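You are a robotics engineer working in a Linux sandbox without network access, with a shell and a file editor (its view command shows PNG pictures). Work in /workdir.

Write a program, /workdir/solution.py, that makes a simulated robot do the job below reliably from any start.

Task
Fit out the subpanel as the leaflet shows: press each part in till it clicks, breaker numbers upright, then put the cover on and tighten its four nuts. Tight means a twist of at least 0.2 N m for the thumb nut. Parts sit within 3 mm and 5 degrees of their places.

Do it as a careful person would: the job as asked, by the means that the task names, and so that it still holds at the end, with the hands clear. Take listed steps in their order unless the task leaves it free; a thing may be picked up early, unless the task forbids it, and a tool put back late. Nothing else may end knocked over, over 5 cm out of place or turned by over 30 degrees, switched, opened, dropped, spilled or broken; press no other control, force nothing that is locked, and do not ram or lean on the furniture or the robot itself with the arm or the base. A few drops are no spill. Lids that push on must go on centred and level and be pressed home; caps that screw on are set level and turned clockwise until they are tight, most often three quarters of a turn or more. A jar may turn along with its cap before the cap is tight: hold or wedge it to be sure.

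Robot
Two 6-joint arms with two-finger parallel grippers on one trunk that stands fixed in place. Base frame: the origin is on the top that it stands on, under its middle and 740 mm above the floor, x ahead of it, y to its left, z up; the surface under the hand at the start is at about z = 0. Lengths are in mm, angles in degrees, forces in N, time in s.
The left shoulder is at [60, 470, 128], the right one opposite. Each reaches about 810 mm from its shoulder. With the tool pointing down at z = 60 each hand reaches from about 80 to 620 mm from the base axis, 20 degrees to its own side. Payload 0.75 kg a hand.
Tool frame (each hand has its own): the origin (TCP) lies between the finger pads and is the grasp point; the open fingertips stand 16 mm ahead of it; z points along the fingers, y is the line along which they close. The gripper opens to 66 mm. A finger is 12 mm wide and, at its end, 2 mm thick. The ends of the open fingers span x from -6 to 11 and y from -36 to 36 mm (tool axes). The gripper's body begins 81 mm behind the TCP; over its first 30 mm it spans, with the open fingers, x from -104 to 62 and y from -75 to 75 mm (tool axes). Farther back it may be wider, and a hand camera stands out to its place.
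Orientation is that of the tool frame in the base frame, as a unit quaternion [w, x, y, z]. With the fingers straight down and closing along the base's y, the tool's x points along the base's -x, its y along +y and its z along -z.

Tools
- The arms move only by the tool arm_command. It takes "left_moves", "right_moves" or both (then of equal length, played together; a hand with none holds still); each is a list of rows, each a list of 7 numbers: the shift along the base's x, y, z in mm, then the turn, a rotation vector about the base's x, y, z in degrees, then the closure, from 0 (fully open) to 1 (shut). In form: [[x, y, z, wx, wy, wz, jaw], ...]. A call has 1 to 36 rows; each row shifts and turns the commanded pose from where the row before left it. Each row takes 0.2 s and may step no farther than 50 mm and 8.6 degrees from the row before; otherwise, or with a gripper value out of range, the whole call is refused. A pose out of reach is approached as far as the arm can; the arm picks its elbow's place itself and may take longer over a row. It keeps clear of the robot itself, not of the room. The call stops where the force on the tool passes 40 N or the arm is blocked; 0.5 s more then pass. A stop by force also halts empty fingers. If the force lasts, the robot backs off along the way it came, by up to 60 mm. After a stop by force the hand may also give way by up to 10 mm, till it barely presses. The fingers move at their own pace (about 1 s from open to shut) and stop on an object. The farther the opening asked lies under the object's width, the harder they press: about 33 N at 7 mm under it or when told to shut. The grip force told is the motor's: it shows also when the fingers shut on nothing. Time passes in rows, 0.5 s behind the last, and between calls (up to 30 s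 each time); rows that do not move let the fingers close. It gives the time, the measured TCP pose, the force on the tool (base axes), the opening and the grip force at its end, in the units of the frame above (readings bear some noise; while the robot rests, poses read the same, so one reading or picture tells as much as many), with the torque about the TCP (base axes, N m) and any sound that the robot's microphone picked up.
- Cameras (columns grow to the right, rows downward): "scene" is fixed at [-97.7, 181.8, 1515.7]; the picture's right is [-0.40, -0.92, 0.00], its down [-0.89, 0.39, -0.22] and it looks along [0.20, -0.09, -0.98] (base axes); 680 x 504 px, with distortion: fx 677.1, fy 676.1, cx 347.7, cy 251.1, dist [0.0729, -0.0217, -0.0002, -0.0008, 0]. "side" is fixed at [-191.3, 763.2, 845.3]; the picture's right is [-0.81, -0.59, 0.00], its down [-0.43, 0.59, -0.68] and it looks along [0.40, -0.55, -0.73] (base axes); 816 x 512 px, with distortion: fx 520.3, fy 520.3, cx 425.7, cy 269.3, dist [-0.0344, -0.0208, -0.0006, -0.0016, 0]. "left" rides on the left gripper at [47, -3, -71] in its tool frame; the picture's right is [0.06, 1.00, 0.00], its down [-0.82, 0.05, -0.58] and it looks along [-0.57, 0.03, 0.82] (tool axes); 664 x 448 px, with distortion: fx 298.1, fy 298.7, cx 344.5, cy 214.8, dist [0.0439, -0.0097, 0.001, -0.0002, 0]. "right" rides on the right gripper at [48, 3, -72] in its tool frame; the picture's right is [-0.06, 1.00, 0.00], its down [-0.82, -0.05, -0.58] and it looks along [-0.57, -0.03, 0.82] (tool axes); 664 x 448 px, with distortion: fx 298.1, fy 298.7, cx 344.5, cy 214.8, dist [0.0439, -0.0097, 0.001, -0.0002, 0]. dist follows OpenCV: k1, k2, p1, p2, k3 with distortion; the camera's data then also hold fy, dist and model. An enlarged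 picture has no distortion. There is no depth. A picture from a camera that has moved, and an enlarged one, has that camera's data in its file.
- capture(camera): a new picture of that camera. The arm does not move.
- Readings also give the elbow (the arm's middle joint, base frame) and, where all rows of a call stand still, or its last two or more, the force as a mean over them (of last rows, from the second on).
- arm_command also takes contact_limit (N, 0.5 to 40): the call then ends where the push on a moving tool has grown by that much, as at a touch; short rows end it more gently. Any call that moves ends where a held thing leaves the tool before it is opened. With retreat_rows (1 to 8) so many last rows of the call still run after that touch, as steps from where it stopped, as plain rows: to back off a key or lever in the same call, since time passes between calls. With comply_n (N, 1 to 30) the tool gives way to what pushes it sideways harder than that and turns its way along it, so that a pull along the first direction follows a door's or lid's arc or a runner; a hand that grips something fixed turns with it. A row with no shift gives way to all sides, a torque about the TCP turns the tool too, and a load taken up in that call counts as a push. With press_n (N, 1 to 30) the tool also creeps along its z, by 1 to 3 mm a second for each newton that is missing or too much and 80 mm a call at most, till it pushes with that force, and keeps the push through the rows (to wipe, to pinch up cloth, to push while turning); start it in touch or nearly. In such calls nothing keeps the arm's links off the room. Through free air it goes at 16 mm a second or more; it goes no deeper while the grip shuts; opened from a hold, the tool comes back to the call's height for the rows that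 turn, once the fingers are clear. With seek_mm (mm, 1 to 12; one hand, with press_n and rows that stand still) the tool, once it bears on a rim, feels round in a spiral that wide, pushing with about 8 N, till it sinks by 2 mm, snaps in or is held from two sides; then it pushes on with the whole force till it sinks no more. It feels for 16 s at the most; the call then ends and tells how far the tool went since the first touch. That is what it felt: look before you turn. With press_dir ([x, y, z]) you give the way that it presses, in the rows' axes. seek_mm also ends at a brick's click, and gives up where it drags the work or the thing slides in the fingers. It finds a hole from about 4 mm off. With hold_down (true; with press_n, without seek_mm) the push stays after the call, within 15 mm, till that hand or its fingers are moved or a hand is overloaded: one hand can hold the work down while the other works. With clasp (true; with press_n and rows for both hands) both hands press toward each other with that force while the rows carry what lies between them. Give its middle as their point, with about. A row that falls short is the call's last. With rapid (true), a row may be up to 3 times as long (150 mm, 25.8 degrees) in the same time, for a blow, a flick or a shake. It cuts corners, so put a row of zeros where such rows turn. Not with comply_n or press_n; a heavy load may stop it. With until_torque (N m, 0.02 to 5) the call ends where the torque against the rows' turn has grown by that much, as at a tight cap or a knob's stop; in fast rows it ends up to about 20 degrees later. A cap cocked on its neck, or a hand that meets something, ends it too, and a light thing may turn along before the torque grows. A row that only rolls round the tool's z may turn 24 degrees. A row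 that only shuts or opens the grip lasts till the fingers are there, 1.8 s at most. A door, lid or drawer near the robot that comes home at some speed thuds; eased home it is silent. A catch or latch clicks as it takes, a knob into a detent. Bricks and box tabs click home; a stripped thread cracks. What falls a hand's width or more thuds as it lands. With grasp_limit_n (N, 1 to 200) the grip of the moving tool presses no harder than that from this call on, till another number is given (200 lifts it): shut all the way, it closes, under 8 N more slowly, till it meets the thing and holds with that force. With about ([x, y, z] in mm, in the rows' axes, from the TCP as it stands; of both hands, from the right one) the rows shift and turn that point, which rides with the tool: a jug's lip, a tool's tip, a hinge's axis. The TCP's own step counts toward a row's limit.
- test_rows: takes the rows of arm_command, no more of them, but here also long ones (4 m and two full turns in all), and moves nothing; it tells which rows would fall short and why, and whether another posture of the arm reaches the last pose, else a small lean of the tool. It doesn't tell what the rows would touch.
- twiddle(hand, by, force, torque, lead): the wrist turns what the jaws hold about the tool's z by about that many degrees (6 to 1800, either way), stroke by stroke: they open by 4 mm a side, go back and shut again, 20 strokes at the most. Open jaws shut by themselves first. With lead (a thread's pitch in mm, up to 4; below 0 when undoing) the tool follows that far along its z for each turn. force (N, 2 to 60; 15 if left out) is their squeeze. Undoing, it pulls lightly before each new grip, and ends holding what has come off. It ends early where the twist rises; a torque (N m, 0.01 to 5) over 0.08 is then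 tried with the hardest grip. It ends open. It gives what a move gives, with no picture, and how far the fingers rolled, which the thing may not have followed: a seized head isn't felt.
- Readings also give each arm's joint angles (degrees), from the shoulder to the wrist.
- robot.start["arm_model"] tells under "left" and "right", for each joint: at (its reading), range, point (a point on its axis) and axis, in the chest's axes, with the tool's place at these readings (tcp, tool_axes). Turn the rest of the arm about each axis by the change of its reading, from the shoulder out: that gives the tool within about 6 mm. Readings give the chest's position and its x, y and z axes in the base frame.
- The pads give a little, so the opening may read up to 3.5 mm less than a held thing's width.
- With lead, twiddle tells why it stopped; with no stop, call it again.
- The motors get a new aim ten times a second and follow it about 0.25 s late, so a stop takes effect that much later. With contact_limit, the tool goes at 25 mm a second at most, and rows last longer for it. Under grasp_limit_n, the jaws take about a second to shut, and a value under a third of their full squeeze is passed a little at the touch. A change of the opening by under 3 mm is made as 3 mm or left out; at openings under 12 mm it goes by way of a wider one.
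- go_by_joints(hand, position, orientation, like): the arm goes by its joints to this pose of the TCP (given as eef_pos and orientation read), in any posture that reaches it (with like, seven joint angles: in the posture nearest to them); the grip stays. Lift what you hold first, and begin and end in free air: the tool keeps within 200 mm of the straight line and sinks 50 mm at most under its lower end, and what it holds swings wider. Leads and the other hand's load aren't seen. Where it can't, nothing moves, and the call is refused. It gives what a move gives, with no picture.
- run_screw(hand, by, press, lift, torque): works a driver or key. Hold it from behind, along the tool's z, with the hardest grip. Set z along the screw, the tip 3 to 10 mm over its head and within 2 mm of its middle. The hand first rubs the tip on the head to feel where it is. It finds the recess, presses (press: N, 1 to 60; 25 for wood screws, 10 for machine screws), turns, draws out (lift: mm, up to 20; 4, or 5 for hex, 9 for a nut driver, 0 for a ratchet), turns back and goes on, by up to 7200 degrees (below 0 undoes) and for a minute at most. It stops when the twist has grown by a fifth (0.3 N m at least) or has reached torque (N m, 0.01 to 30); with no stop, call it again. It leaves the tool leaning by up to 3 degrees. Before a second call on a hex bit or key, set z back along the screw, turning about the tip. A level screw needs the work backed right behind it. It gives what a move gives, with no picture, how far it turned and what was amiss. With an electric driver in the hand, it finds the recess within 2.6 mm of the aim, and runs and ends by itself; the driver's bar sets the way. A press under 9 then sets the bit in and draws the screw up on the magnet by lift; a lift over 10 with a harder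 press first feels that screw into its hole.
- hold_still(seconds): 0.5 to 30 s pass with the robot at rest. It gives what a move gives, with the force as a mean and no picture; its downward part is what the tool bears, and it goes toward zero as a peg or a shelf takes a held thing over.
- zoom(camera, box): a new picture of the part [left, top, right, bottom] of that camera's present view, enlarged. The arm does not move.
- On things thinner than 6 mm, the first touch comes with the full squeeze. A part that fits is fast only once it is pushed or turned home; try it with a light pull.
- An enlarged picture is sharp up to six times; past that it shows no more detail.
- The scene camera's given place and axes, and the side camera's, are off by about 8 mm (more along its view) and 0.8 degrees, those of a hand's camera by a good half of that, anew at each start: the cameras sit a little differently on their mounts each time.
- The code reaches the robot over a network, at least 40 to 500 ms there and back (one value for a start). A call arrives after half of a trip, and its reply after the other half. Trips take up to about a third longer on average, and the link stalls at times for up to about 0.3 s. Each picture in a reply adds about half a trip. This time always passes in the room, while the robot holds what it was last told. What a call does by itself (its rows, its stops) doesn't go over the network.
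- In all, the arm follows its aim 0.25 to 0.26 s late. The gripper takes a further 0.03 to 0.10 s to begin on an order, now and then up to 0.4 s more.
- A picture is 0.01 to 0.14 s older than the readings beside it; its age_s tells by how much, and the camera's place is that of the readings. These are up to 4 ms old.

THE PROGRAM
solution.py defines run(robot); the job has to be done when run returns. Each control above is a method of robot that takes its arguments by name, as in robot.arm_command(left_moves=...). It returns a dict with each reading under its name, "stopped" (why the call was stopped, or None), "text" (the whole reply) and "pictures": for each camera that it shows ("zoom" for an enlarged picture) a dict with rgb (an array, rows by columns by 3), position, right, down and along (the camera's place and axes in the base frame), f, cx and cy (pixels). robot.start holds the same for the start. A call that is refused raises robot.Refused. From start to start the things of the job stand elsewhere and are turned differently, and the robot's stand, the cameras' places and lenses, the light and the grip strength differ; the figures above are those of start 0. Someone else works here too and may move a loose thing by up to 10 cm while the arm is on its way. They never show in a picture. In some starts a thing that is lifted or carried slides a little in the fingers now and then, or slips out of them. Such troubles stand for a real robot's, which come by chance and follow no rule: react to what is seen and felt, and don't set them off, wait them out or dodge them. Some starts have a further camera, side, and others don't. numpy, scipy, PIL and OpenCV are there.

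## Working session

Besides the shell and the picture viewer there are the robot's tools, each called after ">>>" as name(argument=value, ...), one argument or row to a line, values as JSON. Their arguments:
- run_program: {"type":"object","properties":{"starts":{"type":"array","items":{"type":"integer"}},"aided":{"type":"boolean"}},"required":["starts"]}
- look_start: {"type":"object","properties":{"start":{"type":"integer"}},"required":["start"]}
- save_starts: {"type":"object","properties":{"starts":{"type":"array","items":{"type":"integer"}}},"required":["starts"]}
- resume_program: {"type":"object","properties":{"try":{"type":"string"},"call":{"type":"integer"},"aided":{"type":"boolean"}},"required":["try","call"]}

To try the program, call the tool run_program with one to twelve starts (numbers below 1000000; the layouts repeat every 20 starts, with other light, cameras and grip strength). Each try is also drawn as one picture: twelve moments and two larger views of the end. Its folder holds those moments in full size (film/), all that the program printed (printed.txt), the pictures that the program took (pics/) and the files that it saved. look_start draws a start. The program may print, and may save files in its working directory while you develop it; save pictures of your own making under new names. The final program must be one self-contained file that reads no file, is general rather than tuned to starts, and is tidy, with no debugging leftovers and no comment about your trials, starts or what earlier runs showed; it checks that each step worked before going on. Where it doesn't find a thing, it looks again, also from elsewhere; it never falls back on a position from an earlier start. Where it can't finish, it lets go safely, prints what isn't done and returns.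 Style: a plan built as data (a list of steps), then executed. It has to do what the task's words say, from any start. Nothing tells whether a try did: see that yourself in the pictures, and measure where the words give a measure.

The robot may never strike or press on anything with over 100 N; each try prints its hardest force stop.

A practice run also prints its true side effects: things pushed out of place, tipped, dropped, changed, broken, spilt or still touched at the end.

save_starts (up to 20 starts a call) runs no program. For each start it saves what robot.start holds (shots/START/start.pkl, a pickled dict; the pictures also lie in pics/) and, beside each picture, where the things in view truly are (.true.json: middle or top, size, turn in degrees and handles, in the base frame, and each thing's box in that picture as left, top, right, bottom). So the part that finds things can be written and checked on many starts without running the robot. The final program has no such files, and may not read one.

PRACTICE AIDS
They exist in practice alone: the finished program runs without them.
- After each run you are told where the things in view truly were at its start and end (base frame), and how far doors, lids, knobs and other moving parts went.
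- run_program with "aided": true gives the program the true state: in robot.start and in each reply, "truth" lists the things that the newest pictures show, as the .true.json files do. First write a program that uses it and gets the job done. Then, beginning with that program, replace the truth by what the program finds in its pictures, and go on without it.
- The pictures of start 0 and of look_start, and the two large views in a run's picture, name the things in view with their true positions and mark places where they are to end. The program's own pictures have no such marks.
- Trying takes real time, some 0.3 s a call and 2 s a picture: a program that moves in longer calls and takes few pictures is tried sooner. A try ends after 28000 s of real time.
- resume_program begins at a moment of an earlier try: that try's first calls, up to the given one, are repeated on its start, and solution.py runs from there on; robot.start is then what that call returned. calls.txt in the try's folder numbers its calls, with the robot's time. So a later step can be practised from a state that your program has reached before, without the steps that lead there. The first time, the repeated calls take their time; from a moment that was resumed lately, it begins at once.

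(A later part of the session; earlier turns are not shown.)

```bash
cd /workdir && cat src/c_find.py src/e_ways.py
```

```text
# ---------------------------------------------------------------- finding things

TABLE = np.array([[-40, -700], [680, 700]])  # the corners of the area where things may be
WORKTOP = np.array([[50, -510], [560, 600]])  # and of that where they may be put


def within(area, points):
    return ((points[..., :2] >= area[0]) & (points[..., :2] <= area[1])).all(-1)


@lru_cache(None)
def top_view(kind):
    """The kind seen from above: the size of a cell, and for each height and colour the cells that show it."""
    points = kind.shape.points
    cell = max(2.0, np.ptp(points[:, :2], axis=0).max() / 50)
    n = int(np.linalg.norm(points[:, :2], axis=1).max() / cell) + 4
    x, y = (a.ravel() for a in np.mgrid[-n:n + 1, -n:n + 1] * cell)
    eye = np.array([0.01, 0.01, 1e4])
    depth, solid, _ = kind.shape.cast(eye, unit(np.c_[x, y, 0 * x] - eye))
    hit = np.isfinite(depth)
    keys = np.c_[np.round((eye[2] - depth[hit]) / (2 * cell)) * 2 * cell, kind.shape.colours[solid[hit]]]
    patches = []
    for key in np.unique(keys, axis=0):
        mask = np.zeros(len(x), np.float32)
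        mask[hit] = (keys == key).all(1)
        if mask.sum() > 0.03 * hit.sum():
            patches.append((key[0], tone(key[1:]), mask.reshape(2 * n + 1, -1)))
    return cell, patches


@lru_cache(16)
def table_tone(picture):
    """How far the picture's light and colour cast shift the tone of the wooden top."""
    off = picture.tones(1.2)[::6, ::6] - tone(WOOD)
    rays = picture.rays(np.indices(off.shape[:2])[::-1].transpose(1, 2, 0) * 6.0)
    wooden = (np.abs(off) < (0.45, 0.15, 0.2)).all(-1) & within(WORKTOP, picture.eye - rays * picture.eye[2] / rays[..., 2:])
    return np.median(off[wooden], axis=0) if wooden.sum() > 50 else np.zeros(3)


def alike(tones, expected):
    """How like the expected tones the seen ones are, from 0 to 1."""
    spread = (0.45, 0.2, 0.25) + np.abs(expected) * (0, 0.35, 0.35)
    return np.exp(-(((tones - expected) / spread) ** 2).sum(-1)).astype(np.float32)


def resembles(picture, points, expected):
    pixels = picture.pixels(points)
    return picture.inside(pixels) * alike(sample(picture.tones(1.2), pixels) - table_tone(picture), expected)


def suspects(pictures, kind, yaws):
    """The places on the table whose colours look most like the kind from above."""
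    cell, patches = top_view(kind)
    n = len(patches[0][2]) // 2
    x, y = np.meshgrid(*(np.arange(low - n * cell, high + n * cell, cell) for low, high in TABLE.T), indexing="ij")
    whole = sum(mask for _, _, mask in patches)
    ring = cv2.dilate(whole, np.ones((7, 7))) - cv2.dilate(whole, np.ones((3, 3)))
    layers = []
    for z, colour, mask in patches:
        layer = np.max([resembles(picture, np.stack([x, y, z + 0 * x], -1), colour) for picture in pictures], 0)
        share = np.sqrt(mask.sum()) / sum(np.sqrt(m.sum()) for _, _, m in patches)
        layers.append((layer, share * (mask / mask.sum() - 0.7 * ring / ring.sum())))
    scores = np.array([sum(cv2.filter2D(layer, -1, cv2.warpAffine(mask, spin, mask.shape)) for layer, mask in layers)
                       for spin in (cv2.getRotationMatrix2D((n, n), yaw, 1) for yaw in yaws)])
    best = scores.max(0) * within(TABLE, np.dstack([x, y]))
    peaks = np.argwhere((best == cv2.dilate(best, np.ones((9, 9)))) & (best > 0.1))
    peaks = sorted(map(tuple, peaks), key=lambda p: -best[p])[:25]
    return [level(x[p], y[p], yaws[scores[:, p[0], p[1]].argmax()]) for p in peaks]


def measure(pictures, kind, T, spread, others=(), reaches=(8, 5, 3, 2), pivot=None):
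    """Fits a thing that is near the pose T to the pictures: its pose and the share of its edges that are seen.
    spread is how far it may be off; without a pivot, along and about the base's axes through its middle."""
    pivot = inv(T) @ pose(apply(T, kind.shape.centre)) if pivot is None else pivot
    plain = fit(pictures, kind.shape, T, spread, others, reaches, pivot)[:2]
    if plain[1] > 0.7 or (kind.shape.glaring.tops == kind.shape.tops).all():
        return plain
    glaring = fit(pictures, kind.shape.glaring, T, spread, [(shape.glaring, U) for shape, U in others], reaches, pivot)[:2]
    return max(plain, glaring, key=lambda trial: trial[1])


def slid(picture, kind, T, reach, others):
    """The pose, shifted level by up to reach mm to where the thing's edges agree best with the picture."""
    middle = apply(T, kind.shape.centre)
    ray = apply(sweep(picture, kind.shape, T, reach * picture.scale(T), others), kind.shape.centre) - picture.eye
    return shifted(T, *(picture.eye + ray * (middle - picture.eye)[2] / ray[2] - middle))


def footprint(shape, T):
    return cv2.convexHull(apply(T, shape.points)[:, :2].astype(np.float32))


def overlaps(shape, T, others):
    mine = footprint(shape, T)
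    return any(cv2.intersectConvexConvex(mine, footprint(*other))[0] > 0.25 * cv2.contourArea(mine) for other in others)


def hue_match(picture, kind, T, others=()):
    """How well the colours of the thing's faces agree with the picture, from 0 to 1."""
    shape = kind.shape
    points, normals, solids = apply(T, shape.skin[0]), shape.skin[1] @ T[:3, :3].T, shape.skin[2]
    facing = (normals * unit(picture.eye - points)).sum(1) * picture.shows(points, [(shape, T), *others])
    likeness = np.max([resembles(picture, points, look.tones(solids, normals[:, 2])) for look in (shape, shape.glaring)], 0)
    matches, weights = [0.0], [1e-3]
    for colour in np.unique(shape.colours, axis=0):
        mine = (shape.colours[solids] == colour).all(1) & (facing > 0.4)
        if mine.sum() > 3:
            matches.append(np.percentile(likeness[mine], 70))
            weights.append(np.sqrt(mine.sum()) * (0.2 + np.linalg.norm(tone(colour)[1:])))
    return np.average(matches, weights=weights)


def on_wood(picture, kind, T, others):
    """The share of a thing's surroundings in the picture that looks like the table, or like one of the others."""
    outline, scale = cv2.convexHull(picture.pixels(apply(T, kind.shape.points)).astype(np.float32))[:, 0], picture.scale(T)
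    outward = np.array([(np.cos(a), np.sin(a)) for a in np.radians(range(0, 360, 10))])
    ring = outline[(outward @ outline.T).argmax(1)] + 7 * scale * outward
    ring = ring[picture.inside(ring) & np.isinf(trace(others, picture.eye, picture.rays(ring))[0])]
    yellowness = (sample(picture.tones(1.2), ring) - table_tone(picture) - tone(WOOD))[:, 2] if len(ring) else np.zeros(1)
    return np.mean(np.abs(yellowness) < 0.12)


def in_view(picture, kind, T, others=()):
    """The share of a thing that lies in the picture and behind none of the others."""
    return picture.shows(apply(T, kind.shape.points[::len(kind.shape.points) // 60 + 1]), others).mean()


def best_view(pictures, kind, T):
    return max(pictures, key=lambda picture: in_view(picture, kind, T) * picture.scale(T) ** 0.4)


def find(pictures, kind, others=(), count=1):
    """Up to count things of the kind that stand on the table, as (score, pose), the surest first."""
    step = 4 if top_view(kind)[0] > 2 else 12
    yaws = np.arange(-40, 41, step) if kind.faces_robot else np.arange(0, kind.period or 1, step)
    guesses = (T for T in suspects(pictures, kind, yaws)
               if not overlaps(kind.shape, T, others) and in_view(best_view(pictures, kind, T), kind, T, others) > 0.45)
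    trials, found = [], []
    for guess in islice(guesses, count + 3):
        picture = best_view(pictures, kind, guess)
        first = int(np.clip(3 * top_view(kind)[0] * picture.scale(guess), 5, 24))
        for flip in (0, 180) if kind.period == 360 and not kind.faces_robot else (0,):
            T, score = measure([picture], kind, guess @ level(0, 0, flip), (10, 10, 1.5, 0.5, 0.5, 10), others,
                               (first, first * 2 // 3, 5, 3, 2, 2))
            score *= 1 if kind.faces_robot or kind is COVER else min(1.2 * on_wood(picture, kind, T, others), 1) ** 2
            trials.append((score * hue_match(picture, kind, T, others), level(T[0, 3], T[1, 3], yaw_of(T))))
    for score, T in sorted(trials, key=lambda trial: -trial[0]):
        if not overlaps(kind.shape, T, [*others, *((kind.shape, place) for _, place in found)]):
            found.append((score, T))
    return found[:count]


class Survey:
    """Tells, for every second pixel of a picture, how well a scene explains it. If there is an earlier picture
    of the same view, with the scene as it was then, it stands in for the scene wherever that is unchanged."""

    def __init__(self, picture, scene, earlier=None, then=()):
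        seen = picture.tones(1.2)[::2, ::2]
        self.picture, self.scene, self.seen = picture, scene, seen - table_tone(picture)
        self.rays = picture.rays(np.indices(seen.shape[:2])[::-1].transpose(1, 2, 0) * 2.0)
        depth, expected = trace(scene + picture.hand, picture.eye, self.rays.reshape(-1, 3))
        self.depth = np.minimum(depth.reshape(seen.shape[:2]), picture.eye[2] / np.maximum(-self.rays[..., 2], 0.05))
        self.explained = cv2.dilate(alike(self.seen, expected.reshape(seen.shape)), np.ones((3, 3)))
        high = (picture.eye[2] + self.rays[..., 2] * self.depth > 140).astype(np.uint8)
        self.open = cv2.dilate(high, np.ones((9, 9) if picture.hand else (3, 3))) == 0
        if earlier:
            moved = ~np.isclose(trace(then, picture.eye, self.rays.reshape(-1, 3))[0], depth).reshape(seen.shape[:2])
            change = seen - earlier.tones(1.2)[::2, ::2]
            same = np.exp(-(((change - np.median(change, axis=(0, 1))) / 0.1) ** 2).sum(-1))
            self.explained = np.where(cv2.dilate(moved.astype(np.uint8), np.ones((7, 7))), self.explained,
                                      np.maximum(same, 0.5 * self.explained))

    def cells(self, pixels):
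        return np.moveaxis(np.clip(pixels[..., ::-1] / 2 + 0.5, 0, np.array(self.depth.shape) - 1).astype(int), -1, 0)

    def confirms(self, kind, T):
        """Whether the picture looks as it should where it shows a thing of the scene."""
        points = apply(T, kind.shape.skin[0])
        points = points[self.picture.shows(points, self.scene)]
        return len(points) < 20 or sample(self.explained, self.picture.pixels(points) / 2).mean() > 0.55

    @lru_cache(4)
    def evidence(self, kind):
        """For each pixel and each solid of the kind: how much better that solid explains it than the scene does."""
        solids = np.arange(len(kind.shape.colours))
        likeness = np.max([alike(self.seen[:, :, None], look.tones(solids, 0 * solids + upward))
                           for look, upward in ((kind.shape, 0.2), (kind.shape, 1), (kind.shape.glaring, 1))], 0)
        return np.log((likeness + 0.12) / (self.explained[..., None] + 0.12)).astype(np.float32)

    def supports(self, kind, T):
        """The mean evidence over what the picture would show of a thing that is not in the scene."""
        points, normals, solids = apply(T, kind.shape.skin[0]), kind.shape.skin[1] @ T[:3, :3].T, kind.shape.skin[2]
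        facing = np.maximum((normals * unit(self.picture.eye - points)).sum(1), 0) * self.picture.shows(points, [(kind.shape, T), *self.scene])
        return facing @ self.evidence(kind)[*self.cells(self.picture.pixels(points)), solids] / max(facing.sum(), 1)

    def strangers(self, kind):
        """The patches on the table that the scene does not explain and that have the kind's colours: (strength, place)."""
        places = self.picture.eye + self.rays * (self.depth - kind.shape.size[2] / 3)[..., None]
        size = kind.shape.radius * self.picture.focal[0] / np.median(self.depth) / 2
        large = np.bincount(kind.shape.skin[2], minlength=len(kind.shape.colours)) > 40
        strength = self.open * within(TABLE, places) * np.maximum(self.evidence(kind)[..., large].max(-1), 0)
        strength = cv2.GaussianBlur(strength, (0, 0), 0.45 * size, borderType=cv2.BORDER_CONSTANT)
        peaks = (strength == cv2.dilate(strength, np.ones((int(size) + 3,) * 2))) & (strength > 0.15)
        return list(zip(strength[peaks], places[peaks]))

    def resting_poses(self, kind, place):
        """The likeliest poses of a thing that lies on the scene near the place. From each face down and each
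        turn, random steps climb toward a pose that covers the evidence and lies low."""
        shape, evidence, random = kind.shape, self.evidence(kind), np.random.default_rng(0)
        points, normals, solids = shape.skin[0] - shape.centre, *shape.skin[1:]
        relief = Relief(self.scene, place + 3 * shape.radius * np.array([[-1], [1]]))
        faces = [(0, 0, 0), (90, 0, 0), (180, 0, 0), (-90, 0, 0), (0, 90, 0), (0, -90, 0)]
        faces = faces[:1] if kind is COVER else faces if kind.period else faces[:3]
        turns = np.array([turn(0, 0, yaw) @ turn(face) for face in faces for yaw in range(0, 360, 30)])
        middles, rows = np.tile(place, (len(turns), 1)), np.arange(len(turns))
        for spread in np.geomspace(1, 0.1, 20):
            steps = random.normal(size=(len(turns), 24, 6)) * spread * np.r_[[0.3 * shape.radius] * 3, 14, 14, 14]
            steps[:, 0], steps[:, 1:9, 3:5] = 0, 0
            turns = Rotation.from_rotvec(steps[..., 3:].reshape(-1, 3), degrees=True).as_matrix().reshape(-1, 24, 3, 3) @ turns[:, None]
            middles = middles[:, None] + steps[..., :3]
            middles[..., 2] += relief.lift(middles[:, :, None] + points @ turns.swapaxes(2, 3))
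            cloud = middles[:, :, None] + points @ turns.swapaxes(2, 3)
            pixels = self.picture.pixels(cloud)
            row, column = self.cells(pixels)
            shown = self.picture.inside(pixels) & (np.linalg.norm(cloud - self.picture.eye, axis=-1) < self.depth[row, column] + 4)
            facing = np.maximum(unit(self.picture.eye - place) @ turns @ normals.T, 0)
            merits = (shown * facing * evidence[row, column, solids]).mean(-1) - 0.05 * middles[..., 2] / shape.radius
            best = merits.argmax(1)
            turns, middles, merits = turns[rows, best], middles[rows, best], merits[rows, best]
        marks, poses = np.eye(3)[0 if kind.period else 2:] * shape.radius + shape.centre, []
        for i in np.argsort(-merits):
            T = pose(middles[i], turns[i]) @ pose(-shape.centre)
            if all(np.abs(apply(T, marks) - apply(other, marks)).max() > 0.35 * shape.radius for other in poses):
                poses.append(T)
        return poses[:12]


# ---------------------------------------------------------------- ways to hold and carry

TILTS = (0, 8, 16, 24, 34, 45)
WAYS = [(False, 0), (False, 8), (False, 16), (True, 0), (True, 8), (False, 24), (True, 16), (True, 24),
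        (False, 34), (True, 34), (False, 45), (True, 45)]  # by way of the table or not, and the last tilt; best first


def fallen(T):
    """0 for a thing that is upright, 1 for one on its side, 2 for one upside down."""
    return int(T[2, 2] < 0.7) + int(T[2, 2] < -0.7)


@dataclass(eq=False)
class Thing:
    kind: Kind
    pose: np.ndarray
    fitted: bool = False
    lost: bool = False
    searches: int = 0  # that did not find it

    @property
    def sought(self):
        return self.lost and self.searches < 2

    @property
    def stands(self):
        return self.pose[2, 2] > 0.988 and self.pose[2, 3] < 3


@dataclass
class Hold:
    """A way in which an arm holds a thing that has the given pose: grasp is the tool's pose in the thing's frame."""
    arm: Arm
    pose: np.ndarray
    grasp: np.ndarray
    width: float
    slack: float  # how much wider than that the fingers open
    cost: float = 0.0

    @property
    def tool(self):
        return self.pose @ self.grasp

    @property
    def opening(self):
        return min(self.width + self.slack, OPEN)


def fitting_grasp(kind, spin, tilt):
    """The grasp with which a thing is fitted, turned by spin and tilted about the closing line."""
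    height = kind.grip + 4 * np.cos(np.radians(tilt)) + 6 * abs(np.sin(np.radians(tilt)))
    return level(kind.handle, 0, 90 + spin, height) @ DOWN @ pose(rotation=turn(0, tilt, 0)) @ pose(-PADS)


@lru_cache(None)
def all_grasps(kind):
    """Every grasp at the kind's pinches in which the fingers touch it nowhere else: (grasp, width)."""
    grasps = []
    for (axis, width, middle), angle, flip in product(kind.pinches, range(0, 360, 10), (0, 180)):
        R = np.roll(np.eye(3), axis - 1, 0) @ turn(0, angle, 0) @ turn(0, 0, flip)
        depth = 5 if kind.period or axis < 2 else kind.shape.size[0] / 2 - 3.5  # the tips reach past a bore
        grasp = pose(middle, R) @ pose((-3.5, 0, depth - TIP))
        if kind.shape.distance(apply(grasp, finger_shape(round(width + 2)).points)) > 0:
            spins = range(0, 180, 15) if axis < 2 and not kind.period else (0,)
            grasps += [(level(0, 0, spin) @ grasp, width) for spin in spins]
    return grasps


def stances(grasp):
    """The tilts of the tool at which a thing in this grasp can be set down, and how far it then has to settle."""
    axis = grasp[2] if abs(grasp[2, 1]) < 0.7 else grasp[0]
    tilts = [(90 * k - np.degrees(np.arctan2(axis[0], axis[2])) + 180) % 360 - 180 for k in range(4)]
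    return [(tilt - settle * np.sign(tilt), settle) for tilt in tilts for settle in (0, 6, 12) if 0 <= abs(tilt) - settle < 53]


def room(tool, opening, others, tips=True):
    """How far the hand, with or without its fingertips, stays from the table and the other things."""
    points = hand_points(round(opening))
    points = apply(tool, points if tips else points[points[:, 2] < 5])
    near = [(shape, T) for shape, T in others if np.linalg.norm(points - apply(T, shape.centre), axis=1).min() < shape.radius + 15]
    return min([points[:, 2].min() + 6, *(shape.distance(apply(inv(T), points)) for shape, T in near)])


class Ways:
    """The ways in which the arms can hold and carry one thing among the others."""

    def __init__(self, thing, arms, others, misses):
        self.thing, self.kind, self.arms, self.others, self.misses = thing, thing.kind, arms, others, misses

    def rated(self, hold):
        """Whether the hold is in reach and has room; sets its cost."""
        arm, tool = hold.arm, hold.tool
        swings = (-35, 35) if self.kind is NUT and hold.pose[2, 3] > RIM + 3 else (0,)
        span = max(arm.chain.span(hold.pose @ level(0, 0, swing) @ hold.grasp) for swing in swings)
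        if span > Chain.STRETCH or (spare := room(tool, hold.opening, self.others)) < 1.5 or (q := arm.joints(tool)) is None:
            return False
        if tool[2, 2] > -0.9 and arm.joints(arm.leaned(shifted(tool, 0, 0, 140))) is None:
            return False
        above = room(shifted(tool, 0, 0, 9), hold.opening, self.others)
        missed = sum(np.abs(gap(tool, other)).max() < 12 for other in self.misses)
        hold.cost += 0.3 * max(12 - spare, 0) + max(12 - above, 0) + 0.1 * max(span - 570, 0) + (q[5] / 120) ** 2 + 3 * missed
        return True

    def holds(self, arm, place, tilt, slack):
        """The best hold with this tilt on the upright thing at that place, for each grasp that symmetry keeps apart."""
        kind, best = self.kind, {}
        for spin in np.arange(0, 360, 180 if kind.period else 15):
            key = spin if kind.period == 360 else 0
            hold = Hold(arm, place @ level(0, 0, spin - key), fitting_grasp(kind, key, tilt), kind.width, slack)
            if self.rated(hold):
                best[key] = min(hold, best.get(key, hold), key=lambda choice: choice.cost)
        return best

    def carry(self, arm, start, end, tilt):
        """The best pair of holds, at the start and at the end, with which this arm can carry the thing, or None."""
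        ends = self.holds(arm, end, tilt, 8)
        starts = self.holds(arm, start, tilt, 16) if ends else {}
        return min(((starts[key], ends[key]) for key in starts if key in ends), key=cost_of, default=None)

    @cached_property
    def clearance(self):
        """A map of how far each place of the worktop is from its border and the other things."""
        relief = Relief(self.others, WORKTOP)
        free = np.pad(relief.heights[1:-1, 1:-1] == 0, 1).astype(np.uint8)
        relief.heights = -relief.CELL * cv2.distanceTransform(free, cv2.DIST_L2, 5)
        return relief

    def free_places(self, arms, rest, yaws, roomy, apart):
        """Poses of the thing on the table, turned from the pose rest, that are clear of the rest; the best first."""
        spots = np.mgrid[80:520:12, -500:580:12, 0:1].reshape(3, -1).T
        spans = np.max([np.linalg.norm((spots - arm.chain.shoulder)[:, :2], axis=1) for arm in arms], 0)
        spots, spans, places = spots[spans < 640], spans[spans < 640], []
        for yaw in yaws:
            spare = -self.clearance.lift(spots[:, None] + apply(level(0, 0, yaw) @ rest, self.kind.shape.skin[0][::4]) * (1, 1, 0))
            costs = np.abs(spans - 400).clip(50) + 0.15 * np.linalg.norm(spots - self.thing.pose[:3, 3], axis=1)
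            costs = np.where(spare > 16, costs + 2 * np.maximum(roomy - spare, 0), np.inf)
            for _ in range(max(24 // len(yaws), 5)):
                best = costs.argmin()
                places += [(costs[best], *spots[best, :2], yaw)] if np.isfinite(costs[best]) else []
                costs[np.linalg.norm(spots - spots[best], axis=1) < apart] = np.inf
        return [level(*place) @ rest for _, *place in sorted(places)]

    def relay(self, tilt, finishers, goal):
        """A carry to a place on the table from which one of the finishers (arm, tilt) takes the thing to the goal."""
        starts = [(min(hold.cost for hold in holds.values()), arm, signed) for arm in self.arms for signed in {tilt, -tilt}
                  if (holds := self.holds(arm, self.thing.pose, signed, 16))]
        for (_, arm, signed), (last, last_tilt) in product(sorted(starts, key=lambda start: start[0]), finishers):
            places = self.free_places((arm, last), np.eye(4), range(0, 360, 45) if self.kind.period else (0,), 50, 20)
            pairs = ((cost_of(pair) + cost_of(rest), pair) for place in places
                     if (pair := self.carry(arm, self.thing.pose, place, signed)) and (rest := self.carry(last, place, goal, last_tilt)))
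            if pairs := list(islice(pairs, 4)):
                return min(pairs, key=lambda choice: choice[0])[1]
        return None

    def landings(self, hold, tilt):
        """The holds in which the arm, with the tool at this tilt, sets the thing down on a free place; the best first."""
        shape, held = self.kind.shape, DOWN @ pose(rotation=turn(0, tilt, 0)) @ inv(hold.grasp)
        rest = shifted(held, *-apply(held, shape.centre)[:2], -apply(held, shape.points)[:, 2].min())
        if apply(rest @ hold.grasp, hand_points(round(hold.opening)))[:, 2].min() < 2:
            return []
        places = self.free_places([hold.arm], rest, range(0, 360, 30), 50 if self.kind is COVER else 110, 70)
        ends = [Hold(hold.arm, place, hold.grasp, hold.width, hold.slack, 0.04 * rank) for rank, place in enumerate(places)]
        return sorted(filter(self.rated, ends), key=lambda end: end.cost + abs(end.arm.joints(end.tool)[3]) / 20)

    def righting(self, start, must_turn=False):
        """The first of the carries that get the thing from the pose start to stand upright on a free place, or None."""
        plans = []
        for (grasp, width), arm in product(all_grasps(self.kind), self.arms):
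            hold, tool = Hold(arm, start, grasp, width, 12), start @ grasp
            lean = np.degrees(np.arccos(np.clip(-tool[2, 2], -1, 1)))
            if lean < 53 and abs(tool[2, 1]) < 0.72:
                lever = np.linalg.norm(apply(grasp, PADS) - self.kind.shape.centre)
                hold.cost = (lean / 40) ** 2 + 8 * tool[2, 1] ** 2 + lever / 40 + max(width - 52, 0) / 4
                turns = [((tilt / 40) ** 2 + settle / 8 + 6 * left, tilt, left) for tilt, settle in stances(grasp)
                         if (left := fallen(DOWN @ pose(rotation=turn(0, tilt, 0)) @ inv(grasp))) <= fallen(start) - must_turn]
                if turns and self.rated(hold):
                    plans += [(hold.cost + cost, hold, tilt, left) for cost, tilt, left in turns]
        pairs = ((hold, end, left) for _, hold, tilt, left in sorted(plans, key=lambda plan: plan[0])[:60]
                 for end in self.landings(hold, tilt)[:3 if must_turn else 14])
        return next(((hold, end) for hold, end, left in islice(pairs, 4 if must_turn else 40)
                     if not left or self.righting(end.pose, True)), None)


def cost_of(holds):
    return sum(hold.cost for hold in holds)


def route(candidates, goal):
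    """The next carry that brings one of several like things toward the goal: the thing, the holds at the start
    and at the end, and whether that end is the goal. What no arm can carry all the way goes by way of the table."""
    first = candidates[0]
    finishers = lru_cache(None)(lambda size: [(arm, tilt) for arm in first.arms for tilt in {size, -size}
                                              if first.holds(arm, goal, tilt, 8)])
    for by_table, size in WAYS:
        if by_table:
            hops = (([(ways.thing, pair) for ways in candidates if (pair := ways.relay(tilt, finishers(size), goal))]
                     for tilt in TILTS) if finishers(size) and first.kind is not COVER else ())
            hops = next(filter(None, hops), [])
        else:
            hops = [(ways.thing, pair) for ways in candidates for arm, tilt in finishers(size)
                    if (pair := ways.carry(arm, ways.thing.pose, goal, tilt))]
        if hops:
            thing, pair = min(hops, key=lambda hop: cost_of(hop[1]))
            return thing, *pair, not by_table
    return None
```

```bash
cd /workdir && cat src/a_geo.py; cat dev/main.py dev/harness.py
```

```text
# ---------------------------------------------------------------- poses

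def pose(position=(0, 0, 0), rotation=None):
    T = np.eye(4)
    T[:3, 3] = position
    if rotation is not None:
        T[:3, :3] = rotation
    return T


def turn(*degrees):
    """Rotation matrix of a rotation vector in degrees."""
    return Rotation.from_rotvec(np.ravel(degrees).astype(float), degrees=True).as_matrix()


def angles(R):
    return Rotation.from_matrix(R[:3, :3]).as_rotvec(degrees=True)


def inv(T):
    return pose(-T[:3, :3].T @ T[:3, 3], T[:3, :3].T)


def apply(T, points):
    return np.asarray(points, float) @ T[:3, :3].T + T[:3, 3]


def nudge(six):
    return pose(six[:3], turn(six[3:]))


def six(T):
    return np.r_[T[:3, 3], angles(T)]


def gap(A, B):
    """The shift and turn, in base axes, that lead from pose A to pose B."""
    return np.r_[B[:3, 3] - A[:3, 3], angles(B[:3, :3] @ A[:3, :3].T)]


def shifted(T, *shift):
    return pose(shift) @ T


def level(x, y, yaw=0.0, z=0.0):
    return pose((x, y, z), turn(0, 0, yaw))


def yaw_of(T):
    return np.degrees(np.arctan2(T[1, 0], T[0, 0]))


def square(axes):
    """The rotation nearest to these three axes."""
    u, _, v = np.linalg.svd(np.array(axes, float).T)
    return u @ v


def unit(v):
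    return v / np.maximum(np.linalg.norm(v, axis=-1, keepdims=True), 1e-9)


# ---------------------------------------------------------------- shapes

WOOD, WHITE, BLACK, DARK, GREY = (160, 138, 104), (210, 210, 208), (55, 55, 57), (62, 63, 66), (135, 140, 148)
YELLOW, RED, BLUE, GREEN, COPPER = (200, 163, 42), (168, 60, 58), (58, 90, 150), (50, 108, 66), (190, 110, 65)
METALS = STEEL, TIN, BRASS, SHEET = (185, 187, 191), (165, 165, 166), (158, 120, 54), (135, 142, 155)


def tone(rgb):
    """Colours in a space where a change of light is only an offset: brightness and two hues."""
    mix = np.array([[0.2, 0.2, 0.2], [0.7, -0.7, 0.0], [0.4, 0.4, -0.8]], np.float32)
    return np.log(np.asarray(rgb, np.float32) + 14) @ mix.T


BOX_EDGES = [(a, a | bit) for bit in (1, 2, 4) for a in range(8) if not a & bit]
BOX_FACES = [(0, 2, 6, 4), (1, 3, 7, 5), (0, 1, 5, 4), (2, 3, 7, 6), (0, 1, 3, 2), (4, 5, 7, 6)]


def box(x, y, z, colour, weight=1.0):
    return np.array([(a, b, c) for c in z for b in y for a in x], float), colour, weight


class Shape:
    """Six-sided blocks (8 corners, colour, weight) and upright drums (x, y, radius, low, high, colour, weight)."""

    def __init__(self, blocks=(), drums=(), spacing=3.0):
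        self.corners = np.array([b[0] for b in blocks], float).reshape(-1, 8, 3)
        self.drums = np.array([d[:5] for d in drums], float).reshape(-1, 5)
        solids = list(blocks) + list(drums)
        self.colours = np.array([s[-2] for s in solids], float)
        self.tops = self.colours  # their colours where they face up
        self.weights = np.array([s[-1] for s in solids], float)
        faces = self.corners[:, BOX_FACES]
        normals = unit(np.cross(faces[:, :, 2] - faces[:, :, 0], faces[:, :, 3] - faces[:, :, 1]))
        outward = faces.mean(2) - self.corners.mean(1)[:, None]
        self.normals = normals * np.sign((normals * outward).sum(-1, keepdims=True))
        self.offsets = (self.normals * faces.mean(2)).sum(-1)
        points, tangents, owner = [], [], []

        def steps(length):
            n = max(1, int(round(length / spacing)))
            return (np.arange(n)[:, None] + 0.5) / n

        for i, c in enumerate(self.corners):
            for a, b in BOX_EDGES:
                t = steps(np.linalg.norm(c[b] - c[a]))
                points.append(c[a] + t * (c[b] - c[a]))
                tangents.append(np.tile(unit(c[b] - c[a]), (len(t), 1)))
                owner += [i] * len(t)
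        for i, (x, y, r, low, high) in enumerate(self.drums):
            for z in (low, high):
                a = 2 * np.pi * steps(2 * np.pi * r + 10 * spacing)[:, 0]
                points.append(np.c_[x + r * np.cos(a), y + r * np.sin(a), z + 0 * a])
                tangents.append(np.c_[-np.sin(a), np.cos(a), 0 * a])
                owner += [len(self.corners) + i] * len(a)
        self.points, self.tangents, self.owner = np.vstack(points), np.vstack(tangents), np.array(owner)
        self.size = np.ptp(self.points, axis=0)
        self.centre = self.points.min(0) + self.size / 2
        self.radius = np.linalg.norm(self.points - self.centre, axis=1).max() + spacing

    @cached_property
    def glaring(self):
        """The same shape with a lamp mirrored in its metal."""
        twin, metal = copy(self), [[tuple(colour) in METALS] for colour in self.colours]
        twin.tops = np.where(metal, np.minimum(1.7 * self.colours, 255), self.colours)
        return twin

    def tones(self, solids, upward):
        upward = np.clip(upward, 0, 1)[..., None]
        return tone(0.7 * (1 - upward) * self.colours[solids] + upward * self.tops[solids])

    @cached_property
    def skin(self):
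        """About 400 points spread over the surface, with their normals and the numbers of their solids."""
        cell, found = np.sqrt(self.size @ np.roll(self.size, 1) / 230), []
        ticks = np.arange(-self.radius // cell, self.radius // cell + 1) * cell + cell / 2
        for axis, across, along in (sign * np.roll(np.eye(3), k, 0) for k in range(3) for sign in (1, -1)):
            eye = self.centre + 1e4 * axis
            rays = unit(np.array([a * across + b * along for a in ticks for b in ticks]) - 1e4 * axis)
            depth, solid, normal = self.cast(eye, rays)
            hit = np.isfinite(depth)
            found.append((eye + depth[hit, None] * rays[hit], normal[hit], solid[hit]))
        return [np.concatenate(column) for column in zip(*found)]

    def outline(self, eye):
        """Points on the edges, with the drums' flanks as seen from eye: places, directions, weights."""
        points, tangents, owner = [self.points], [self.tangents], [self.owner]
        for i, (x, y, r, low, high) in enumerate(self.drums):
            away = np.hypot(eye[0] - x, eye[1] - y)
            side = np.arccos(min(r / max(away, 1e-6), 1.0))
            a = np.arctan2(eye[1] - y, eye[0] - x) + np.repeat([side, -side], 5)
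            z = np.tile(low + (high - low) * np.linspace(0.15, 0.85, 5), 2)
            points.append(np.c_[x + r * np.cos(a), y + r * np.sin(a), z])
            tangents.append(np.tile([0.0, 0.0, 1.0], (10, 1)))
            owner.append(np.full(10, len(self.corners) + i))
        return np.vstack(points), np.vstack(tangents), self.weights[np.concatenate(owner)]

    def distance(self, points):
        """About how far the nearest of the points lies outside the shape."""
        nearest = [(np.einsum("bfk,nk->nbf", self.normals, points) - self.offsets).max(-1).min(initial=np.inf)]
        for x, y, r, low, high in self.drums:
            aside = np.hypot(points[:, 0] - x, points[:, 1] - y) - r
            nearest.append(np.max([aside, low - points[:, 2], points[:, 2] - high], 0).min())
        return min(nearest)

    def cast(self, eye, rays):
        """Where rays from eye first meet the shape: distance, solid and surface normal."""
        n, rays = len(rays), np.where(np.abs(rays) < 1e-9, 1e-9, rays)
        depth, solid, normal = np.full(n, np.inf), np.zeros(n, int), np.zeros((n, 3))
        for i, (normals, offsets) in enumerate(zip(self.normals, self.offsets)):
            rate = normals @ rays.T
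            t = (offsets - normals @ eye)[:, None] / np.where(np.abs(rate) < 1e-12, 1e-12, rate)
            entry = np.where(rate < 0, t, -np.inf)
            near, far = entry.max(0), np.where(rate >= 0, t, np.inf).min(0)
            hit = (near <= far) & (near > 0) & (near < depth)
            depth[hit], solid[hit], normal[hit] = near[hit], i, normals[entry[:, hit].argmax(0)]
        flat = (rays[:, :2] ** 2).sum(1)
        for i, (x, y, r, low, high) in enumerate(self.drums):
            off = eye[:2] - (x, y)
            middle = -(rays[:, :2] @ off) / flat
            half = middle ** 2 - (off @ off - r * r) / flat
            root = np.sqrt(np.maximum(half, 0))
            a, b = (low - eye[2]) / rays[:, 2], (high - eye[2]) / rays[:, 2]
            near = np.maximum(middle - root, np.minimum(a, b))
            hit = (half > 0) & (near <= np.minimum(middle + root, np.maximum(a, b))) & (near > 0) & (near < depth)
            flank = np.c_[(off + near[hit, None] * rays[hit, :2]) / r, np.zeros(hit.sum())]
            lid = np.outer(-np.sign(rays[hit, 2]), (0, 0, 1))
            depth[hit], solid[hit] = near[hit], len(self.corners) + i
            normal[hit] = np.where((near > middle - root)[hit, None], lid, flank)
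        return depth, solid, normal


# ---------------------------------------------------------------- pictures

class Picture:
    """A camera's picture with its lens and its place. hand lists the fingers that show in it."""

    def __init__(self, data):
        self.rgb = np.asarray(data["rgb"])
        self.size = np.array(self.rgb.shape[1::-1])
        self.focal = np.array([data["f"], data.get("fy", data["f"])], float)
        self.centre = np.array([data["cx"], data["cy"]], float) - 0.5
        self.dist = np.asarray(data.get("dist", np.zeros(5)), float)
        self.place = pose(data["position"], square([data["right"], data["down"], data["along"]]))
        self.hand = []

    @property
    def eye(self):
        return self.place[:3, 3]

    @lru_cache(14)
    def tones(self, blur):
        return tone(cv2.GaussianBlur(self.rgb.astype(np.float32), (0, 0), blur))

    def project(self, points):
        """Where points of the camera's own frame show."""
        flat = points[..., :2] / np.maximum(points[..., 2:], 1e-3)
        x, y = flat[..., 0], flat[..., 1]
        k1, k2, p1, p2, k3 = self.dist
        r2 = np.minimum(x * x + y * y, 3.0)
        gain = 1 + r2 * (k1 + r2 * (k2 + r2 * k3))
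        bent = np.stack([x * gain + 2 * p1 * x * y + p2 * (r2 + 2 * x * x),
                         y * gain + 2 * p2 * x * y + p1 * (r2 + 2 * y * y)], -1)
        return bent * self.focal + self.centre

    def pixels(self, points):
        return self.project(apply(inv(self.place), points))

    def rays(self, pixels):
        points = np.ones(np.shape(pixels)[:-1] + (3,))
        points[..., :2] = (pixels - self.centre) / self.focal
        for _ in range(4):
            points[..., :2] += (pixels - self.project(points)) / self.focal
        return unit(points) @ self.place[:3, :3].T

    def scale(self, T):
        """Pixels to a millimetre at that pose."""
        return self.focal[0] / np.linalg.norm(T[:3, 3] - self.eye)

    def inside(self, pixels, margin=3):
        return ((pixels >= margin) & (pixels <= self.size - 1 - margin)).all(-1)

    def shows(self, points, scene):
        """Which of the points lie in the picture and behind nothing of the scene."""
        offsets = points - self.eye
        shown = (offsets @ self.place[:3, 2] > 8) & self.inside(self.pixels(points))
        depth, _ = trace([*scene, *self.hand], self.eye, unit(offsets[shown]))
        shown[shown] = depth > np.linalg.norm(offsets[shown], axis=1) - 0.15
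        return shown


def sample(image, pixels):
    grid = pixels.reshape(len(pixels), -1, 2).astype(np.float32)
    values = cv2.remap(image, grid, None, cv2.INTER_LINEAR, borderMode=cv2.BORDER_REPLICATE)
    return values.reshape(pixels.shape[:-1] + image.shape[2:])


def trace(scene, eye, rays):
    """What rays from the eye meet in a scene, a list of (shape, pose): the distance and the tone."""
    depth, tones = np.full(len(rays), np.inf), np.tile(tone(WOOD), (len(rays), 1))
    for shape, T in scene:
        toward = apply(T, shape.centre) - eye
        near = np.flatnonzero(toward @ toward - (rays @ toward) ** 2 < shape.radius ** 2)
        if len(near):
            distance, solid, normal = shape.cast(apply(inv(T), eye), rays[near] @ T[:3, :3])
            hit = distance < depth[near]
            depth[near[hit]], tones[near[hit]] = distance[hit], shape.tones(solid[hit], normal[hit] @ T[2, :3])
    return depth, tones


class Relief:
    """A map, round some points, of the greatest height that the scene has within reach of each place."""

    CELL = 2.0

    def __init__(self, scene, points, reach=0):
        self.corner = points[:, :2].min(0) - reach - self.CELL
        grid = np.indices(self.cells(points[:, :2].max(0) + reach) + 2).transpose(1, 2, 0) * self.CELL + self.corner
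        eye = np.r_[grid.mean((0, 1)), 1e6]
        depth, _ = trace(scene, eye, unit(np.dstack([grid, 0 * grid[..., 0]]).reshape(-1, 3) - eye))
        round_about = cv2.getStructuringElement(cv2.MORPH_ELLIPSE, (2 * int(reach / self.CELL) + 1,) * 2)
        self.heights = cv2.dilate(np.maximum(eye[2] - depth, 0).reshape(grid.shape[:2]), round_about)

    def cells(self, points):
        return np.round((points[..., :2] - self.corner) / self.CELL).astype(int)

    def lift(self, points):
        """How far a body with these points has to rise so that it just rests on the scene."""
        cells = np.clip(self.cells(points), 0, np.array(self.heights.shape) - 1)
        return (self.heights[cells[..., 0], cells[..., 1]] - points[..., 2]).max(-1)


class Edges:
    """The edges of a shape that a picture should show, at most so many points of them, and the step of tone across."""

    def __init__(self, picture, shape, T, others=(), gap=1.5, most=5000):
        self.picture, scene = picture, [(shape, T), *others]
        self.points, self.tangents, self.weights = shape.outline(apply(inv(T), picture.eye))
        self.keep((self.weights > 0) & picture.shows(apply(T, self.points), scene))
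        pixels, normals = self.at(T)
        plus, minus = (trace(scene + picture.hand, picture.eye, picture.rays(pixels + s * gap * normals))[1] for s in (1, -1))
        contrast = np.linalg.norm(plus - minus, axis=1)
        self.weights = self.weights * np.clip(contrast / 0.35, 0.25, 1)
        clear = np.flatnonzero(contrast > 0.06)
        clear = clear[np.linspace(0, len(clear) - 1, min(len(clear), most)).astype(int)]
        self.steps = (plus - minus)[clear]
        self.keep(clear)

    def keep(self, chosen):
        self.points, self.tangents, self.weights = self.points[chosen], self.tangents[chosen], self.weights[chosen]

    def at(self, T):
        pixels = self.picture.pixels(apply(T, self.points))
        along = unit(self.picture.pixels(apply(T, self.points + 0.1 * self.tangents)) - pixels)
        return pixels, along[:, ::-1] * (1, -1)

    def likeness(self, steps):
        """How well seen steps of tone (edges, trials, 3) agree with the expected ones, from -1 to 1."""
        want = self.steps[:, None]
        return 2 * (steps * want).sum(-1) / ((steps ** 2).sum(-1) + (want ** 2).sum(-1) + 0.005)

    def search(self, T, reach):
        """Looks across each edge for its step: the pixels found, the edge's normals and how sure each find is."""
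        pixels, normals = self.at(T)
        offsets = np.arange(-reach - 2, reach + 2.01, 0.5)
        strip = sample(self.picture.tones(0.7 if reach <= 5 else 1.2), pixels[:, None] + offsets[:, None] * normals[:, None])
        slope = ((strip[:, 5:-3] - strip[:, 3:-5]) * unit(self.steps)[:, None]).sum(-1)
        alike = self.likeness(strip[:, 8:] - strip[:, :-8])
        offsets = offsets[4:-4]
        peak = (slope[:, 1:-1] >= slope[:, :-2]) & (slope[:, 1:-1] > slope[:, 2:]) & (slope[:, 1:-1] > 0.01)
        merit = peak * alike[:, 1:-1] * (1 - 0.5 * (offsets[1:-1] / reach) ** 2)
        best, rows = merit.argmax(1) + 1, np.arange(len(pixels))
        a, b, c = slope[rows, best - 1], slope[rows, best], slope[rows, best + 1]
        found = offsets[best] + 0.25 * np.clip((a - c) / np.minimum(a - 2 * b + c, -1e-9), -1, 1)
        sure = np.clip((alike[rows, best] - 0.25) / 0.4, 0, 1) * (merit.max(1) > 0)
        return pixels + found[:, None] * normals, normals, sure

    def misses(self, T, goals, normals, frame):
        """How many pixels each edge lies off its goal, and what shifts and turns of the frame do to that."""
        points = apply(T, self.points)
        pixels = self.picture.pixels(points)
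        slopes = np.stack([((self.picture.pixels(points + 0.01 * axis) - pixels) * normals).sum(1) * 100
                           for axis in frame[:3, :3].T], 1)
        return ((goals - pixels) * normals).sum(1), np.c_[slopes, np.radians(np.cross(apply(inv(frame), points), slopes))]


def fit(pictures, shape, T, spread, others=(), reaches=(8, 5, 3, 2), pivot=np.eye(4), prior=None):
    """Moves a shape onto its edges in the pictures. spread is how far it may be off the prior, along and about
    the axes of pivot, a pose in its own frame. Returns its pose, the share of its edges found and the covariance."""
    prior, stiffness = T if prior is None else prior, np.diag(1 / np.square(spread))
    for i, reach in enumerate(reaches):
        if i % 2 == 0:
            views = [edges for picture in pictures if len((edges := Edges(picture, shape, T, others)).points) >= 8]
            if not views:
                return T, 0.0, np.linalg.inv(stiffness)
        goals, normals, sure = zip(*(edges.search(T, reach) for edges in views))
        weights, sure = np.concatenate([edges.weights for edges in views]), np.concatenate(sure)
        for _ in range(4):
            miss, J = map(np.concatenate, zip(*(e.misses(T, *found, T @ pivot) for e, *found in zip(views, goals, normals))))
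            w = weights * sure / (1 + (miss / (0.3 * reach)) ** 2) ** 2
            normal = J.T @ (J * w[:, None]) + stiffness
            drift = six(inv(T @ pivot) @ prior @ pivot)
            T = T @ pivot @ nudge(np.linalg.solve(normal, J.T @ (w * miss) + stiffness @ drift)) @ inv(pivot)
    hits = np.split(sure * (np.abs(miss) < 1.2), np.cumsum([len(edges.weights) for edges in views])[:-1])
    shares = [np.average(hit, weights=edges.weights) + 1e-3 for hit, edges in zip(hits, views)]
    return T, np.exp(np.average(np.log(shares), weights=[len(hit) ** 0.5 for hit in hits])), np.linalg.inv(normal)


def sweep(picture, shape, T, reach, others=(), rolls=(0,), step=3):
    """Slides the shape's edges over the picture, by turning the camera; returns the pose where they agree best."""
    edges = Edges(picture, shape, T, others, 2.5, 250)
    if len(edges.points) < 8:
        return T
    ticks = np.degrees(np.arange(-reach, reach + 0.1, step) / picture.focal[0])
    trials = Rotation.from_rotvec([(a, b, c) for a in ticks for b in ticks for c in rolls], degrees=True).as_matrix()
    across, back = 2.5 * edges.at(T)[1][:, None], inv(picture.place)
    seen, tones, scores = apply(back @ T, edges.points), picture.tones(1.5), []
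    for chunk in np.array_split(trials, len(trials) // 2000 + 1):
        pixels = picture.project(np.einsum("kij,nj->nki", chunk, seen, optimize=True).astype(np.float32))
        alike = edges.likeness(sample(tones, pixels + across) - sample(tones, pixels - across))
        scores.append(edges.weights @ np.maximum(alike, 0))
    return picture.place @ pose(rotation=trials[np.concatenate(scores).argmax()]) @ back @ T
from harness import *
from sol import *
from harness import LOG
import traceback
import drops
TRIES=[6]; DROP=set()
def steps(job,first=0,last=99,skip=()):
    for i,step in list(enumerate(PLAN))[first:last]:
        if i in skip: continue
        checkpoint(job,step.name,step=step.name)
        if i in DROP: drops.arm_for(job,step,int(abs(job.panel.pose[0,3])*1000)+i)
        try:
            if not attempt(job,step.name,lambda: carry_out(job,step),TRIES[0]): print('GAVE UP',step.name); LOG('GAVE UP',step.name); return
        except Exception: LOG(traceback.format_exc()); print('CRASH at',step.name); return
    checkpoint(job,'end',step='end')
    for arm in job.arms: job.park(arm)
    print('DONE')
def ready(robot):
    job=Job(Rec(robot)); assert attempt(job,'ready',job.get_ready,2); return job
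def fresh(robot,last=99,skip=()):
    steps(ready(robot),0,last,skip)
def resume(robot,n=99,skip=()):
    job,x=auto_restore(robot); i=[s.name for s in PLAN].index(x['step'])
    steps(job,i,i+n,skip)
import os; os.environ['OMP_NUM_THREADS']=os.environ['OPENBLAS_NUM_THREADS']='1'
import sys,pickle,time,numpy as np,cv2
cv2.setNumThreads(1)
import sol
np.set_printoptions(precision=2,suppress=True,linewidth=200)
LOGF=[None]; REC=[None]
def LOG(*a):
    if LOGF[0] is None: LOGF[0]=open('log.txt','a')
    r=REC[0]
    print(f'#{r.n if r else 0}',*[round(float(x),2) if isinstance(x,(float,np.floating)) else x for x in a],file=LOGF[0],flush=True)
sol.LOG=LOG
SKIP=('time_s','left_','right_','chest ')
class Rec:
    def __init__(s,robot,n=0): s._r=robot; s.n=n; s.start=robot.start; s.Refused=robot.Refused; REC[0]=s; s.f=open('replies.pkl','ab')
    def __getattr__(s,k):
        f=getattr(s._r,k)
        def call(**a):
            try: r=f(**a)
            except s.Refused as e: s.n+=1; LOG('REFUSED',k,e); raise
            s.n+=1
            extra=[l for l in r['text'].split('\n') if not l.startswith(SKIP) and 'joints allow' not in l] if k not in('capture','zoom') else []
            if extra or r['stopped']: LOG('>>',k,r['stopped'],extra)
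            pickle.dump((s.n,k,a,{x:y for x,y in r.items() if x not in('pictures',)}),s.f); s.f.flush()
            return r
        return call
KINDS={v.name:v for v in vars(sol).values() if isinstance(v,sol.Kind)}; KINDS.update({'step '+v.name:v for v in sol.PLAN})
SHAPES={id(v.shape):k for k,v in KINDS.items() if isinstance(v,sol.Kind)}; KINDS.update({'shape '+k:KINDS[k].shape for k in SHAPES.values()})
class P(pickle.Pickler):
    def persistent_id(s,o): return 'shape '+SHAPES[id(o)] if id(o) in SHAPES else 'step '+o.name if isinstance(o,sol.Step) else o.name if isinstance(o,sol.Kind) else 'robot' if isinstance(o,Rec) else None
def checkpoint(job,name=None,**extra):
    n=REC[0].n
    with open(f'ck_{n}.pkl','wb') as f: P(f).dump((job,extra))
    LOG('checkpoint',name)
def restore(path,robot=None):
    rec=Rec(robot,int(path.split('_')[-1][:-4])) if robot else None
    class U(pickle.Unpickler):
        def persistent_load(s,i): return rec if i=='robot' else KINDS[i]
    return U(open(path,'rb')).load()
sol.CHECKPOINT=checkpoint
def replay(job,d,upto):
    f=open(d+'/replies.pkl','rb'); aims={a.side:a.chain.forward(a.aim)[0] for a in job.arms}
    while True:
        try: n,k,args,r=pickle.load(f)
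        except EOFError: break
        if n>upto: break
        for arm in job.arms:
            s=arm.side
            if k=='arm_command' and s+'_moves' in args:
                for row in args[s+'_moves']: aims[s]=sol.pose(aims[s][:3,3]+row[:3],sol.turn(row[3:6])@aims[s][:3,:3]); arm.jaw=66*(1-row[6])
                arm.read(r); arm.aim=arm.chain.solve(aims[s],arm.q)
    if REC[0]: REC[0].n=upto
FROM=['/workdir/runs/0[2-9][0-9]*']
def auto_restore(robot):
    import glob
    t=robot.start['time_s']; c=[]
    for f in glob.glob(FROM[0]+'/ck_*.pkl'):
        try:
            job,_=restore(f)
        except Exception: continue
        r=max((a.reply for a in job.arms),key=lambda r:r['time_s'])
        c.append((sum(np.abs(np.subtract(r[s+'_eef_pos'],robot.start[s+'_eef_pos'])).sum() for s in ('left','right'))+.02*abs(r['time_s']-t),f))
    d,f=min(c); out=restore(f,robot); LOG('restored',f,d); return out
```

```bash
cd /workdir && for s in 31 32 33 34 35 36 37 38 39; do echo "== $s"; grep -n "FAILED\|GAVE UP" runs/029_start$s/log.txt | cut -c1-220; done; ls runs/029_start39 | head -80
```

```text
== 31
134:#175 FAILED ground bar the fingers missed the ground bar
334:#446 FAILED cover the left hand lost what it held
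342:#621 FAILED cover no cover in sight
349:#795 FAILED cover no cover in sight
351:#795 FAILED cover no cover in sight
353:#795 FAILED cover no cover in sight
355:#795 GAVE UP cover
== 32
91:#119 FAILED bushing 3 the bushing has slid too far in the fingers
== 33
170:#237 FAILED lug cover 1 the left hand lost what it held
394:#547 FAILED thumb nut 1 the left hand lost what it held
== 34
== 35
772:#580 FAILED thumb nut 1 the thumb nut does not go into its place
== 36
113:#150 FAILED neutral bar the left hand lost what it held
189:#264 FAILED neutral bar the neutral bar did not click
227:#288 FAILED neutral bar the neutral bar did not click
263:#311 FAILED neutral bar the neutral bar did not click
299:#334 FAILED neutral bar the neutral bar did not click
304:#337 GAVE UP neutral bar
== 37
69:#93 FAILED bushing 2 the fingers missed the bushing
457:#641 FAILED thumb nut 2 the fingers missed the thumb nut
466:#649 FAILED thumb nut 2 the thumb nut is not on its stud
471:#654 FAILED thumb nut 2 the thumb nut is not on its stud
== 38
210:#278 FAILED red breaker in slot 3 the right hand lost what it held
454:#632 FAILED thumb nut 3 the left hand lost what it held
469:#667 FAILED thumb nut 3 left hand out of reach, approached as far as the arm can: row 17 (row 17: the arm can't take that pose from this posture; short by 13.0 mm and 7.0 degrees)
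== 39
115:#154 FAILED neutral bar the fingers missed the neutral bar
142:#216 FAILED neutral bar left hand out of reach, approached as far as the arm can: row 2 (row 2: the arm can't take that pose from this posture; short by 17.0 mm and 3.0 degrees)
536:#783 FAILED thumb nut 2 the fingers missed the thumb nut
546:#794 FAILED thumb nut 2 the fingers missed the thumb nut
556:#805 FAILED thumb nut 2 the fingers missed the thumb nut
564:#814 FAILED thumb nut 2 the fingers missed the thumb nut
572:#823 FAILED thumb nut 2 the fingers missed the thumb nut
574:#826 GAVE UP thumb nut 2
calls.txt
ck_113.pkl
ck_133.pkl
ck_157.pkl
ck_220.pkl
ck_277.pkl
ck_310.pkl
ck_345.pkl
ck_387.pkl
ck_420.pkl
ck_446.pkl
ck_468.pkl
ck_487.pkl
ck_523.pkl
ck_54.pkl
ck_546.pkl
ck_566.pkl
ck_584.pkl
ck_674.pkl
ck_77.pkl
ck_786.pkl
ck_797.pkl
ck_808.pkl
ck_817.pkl
ck_826.pkl
film
film.png
insp_0179.png
insp_0200.png
insp_0244.png
insp_179.pkl
insp_200.pkl
insp_244.pkl
log.txt
look_173.pkl
pics
printed.txt
replies.pkl
solution.py
```

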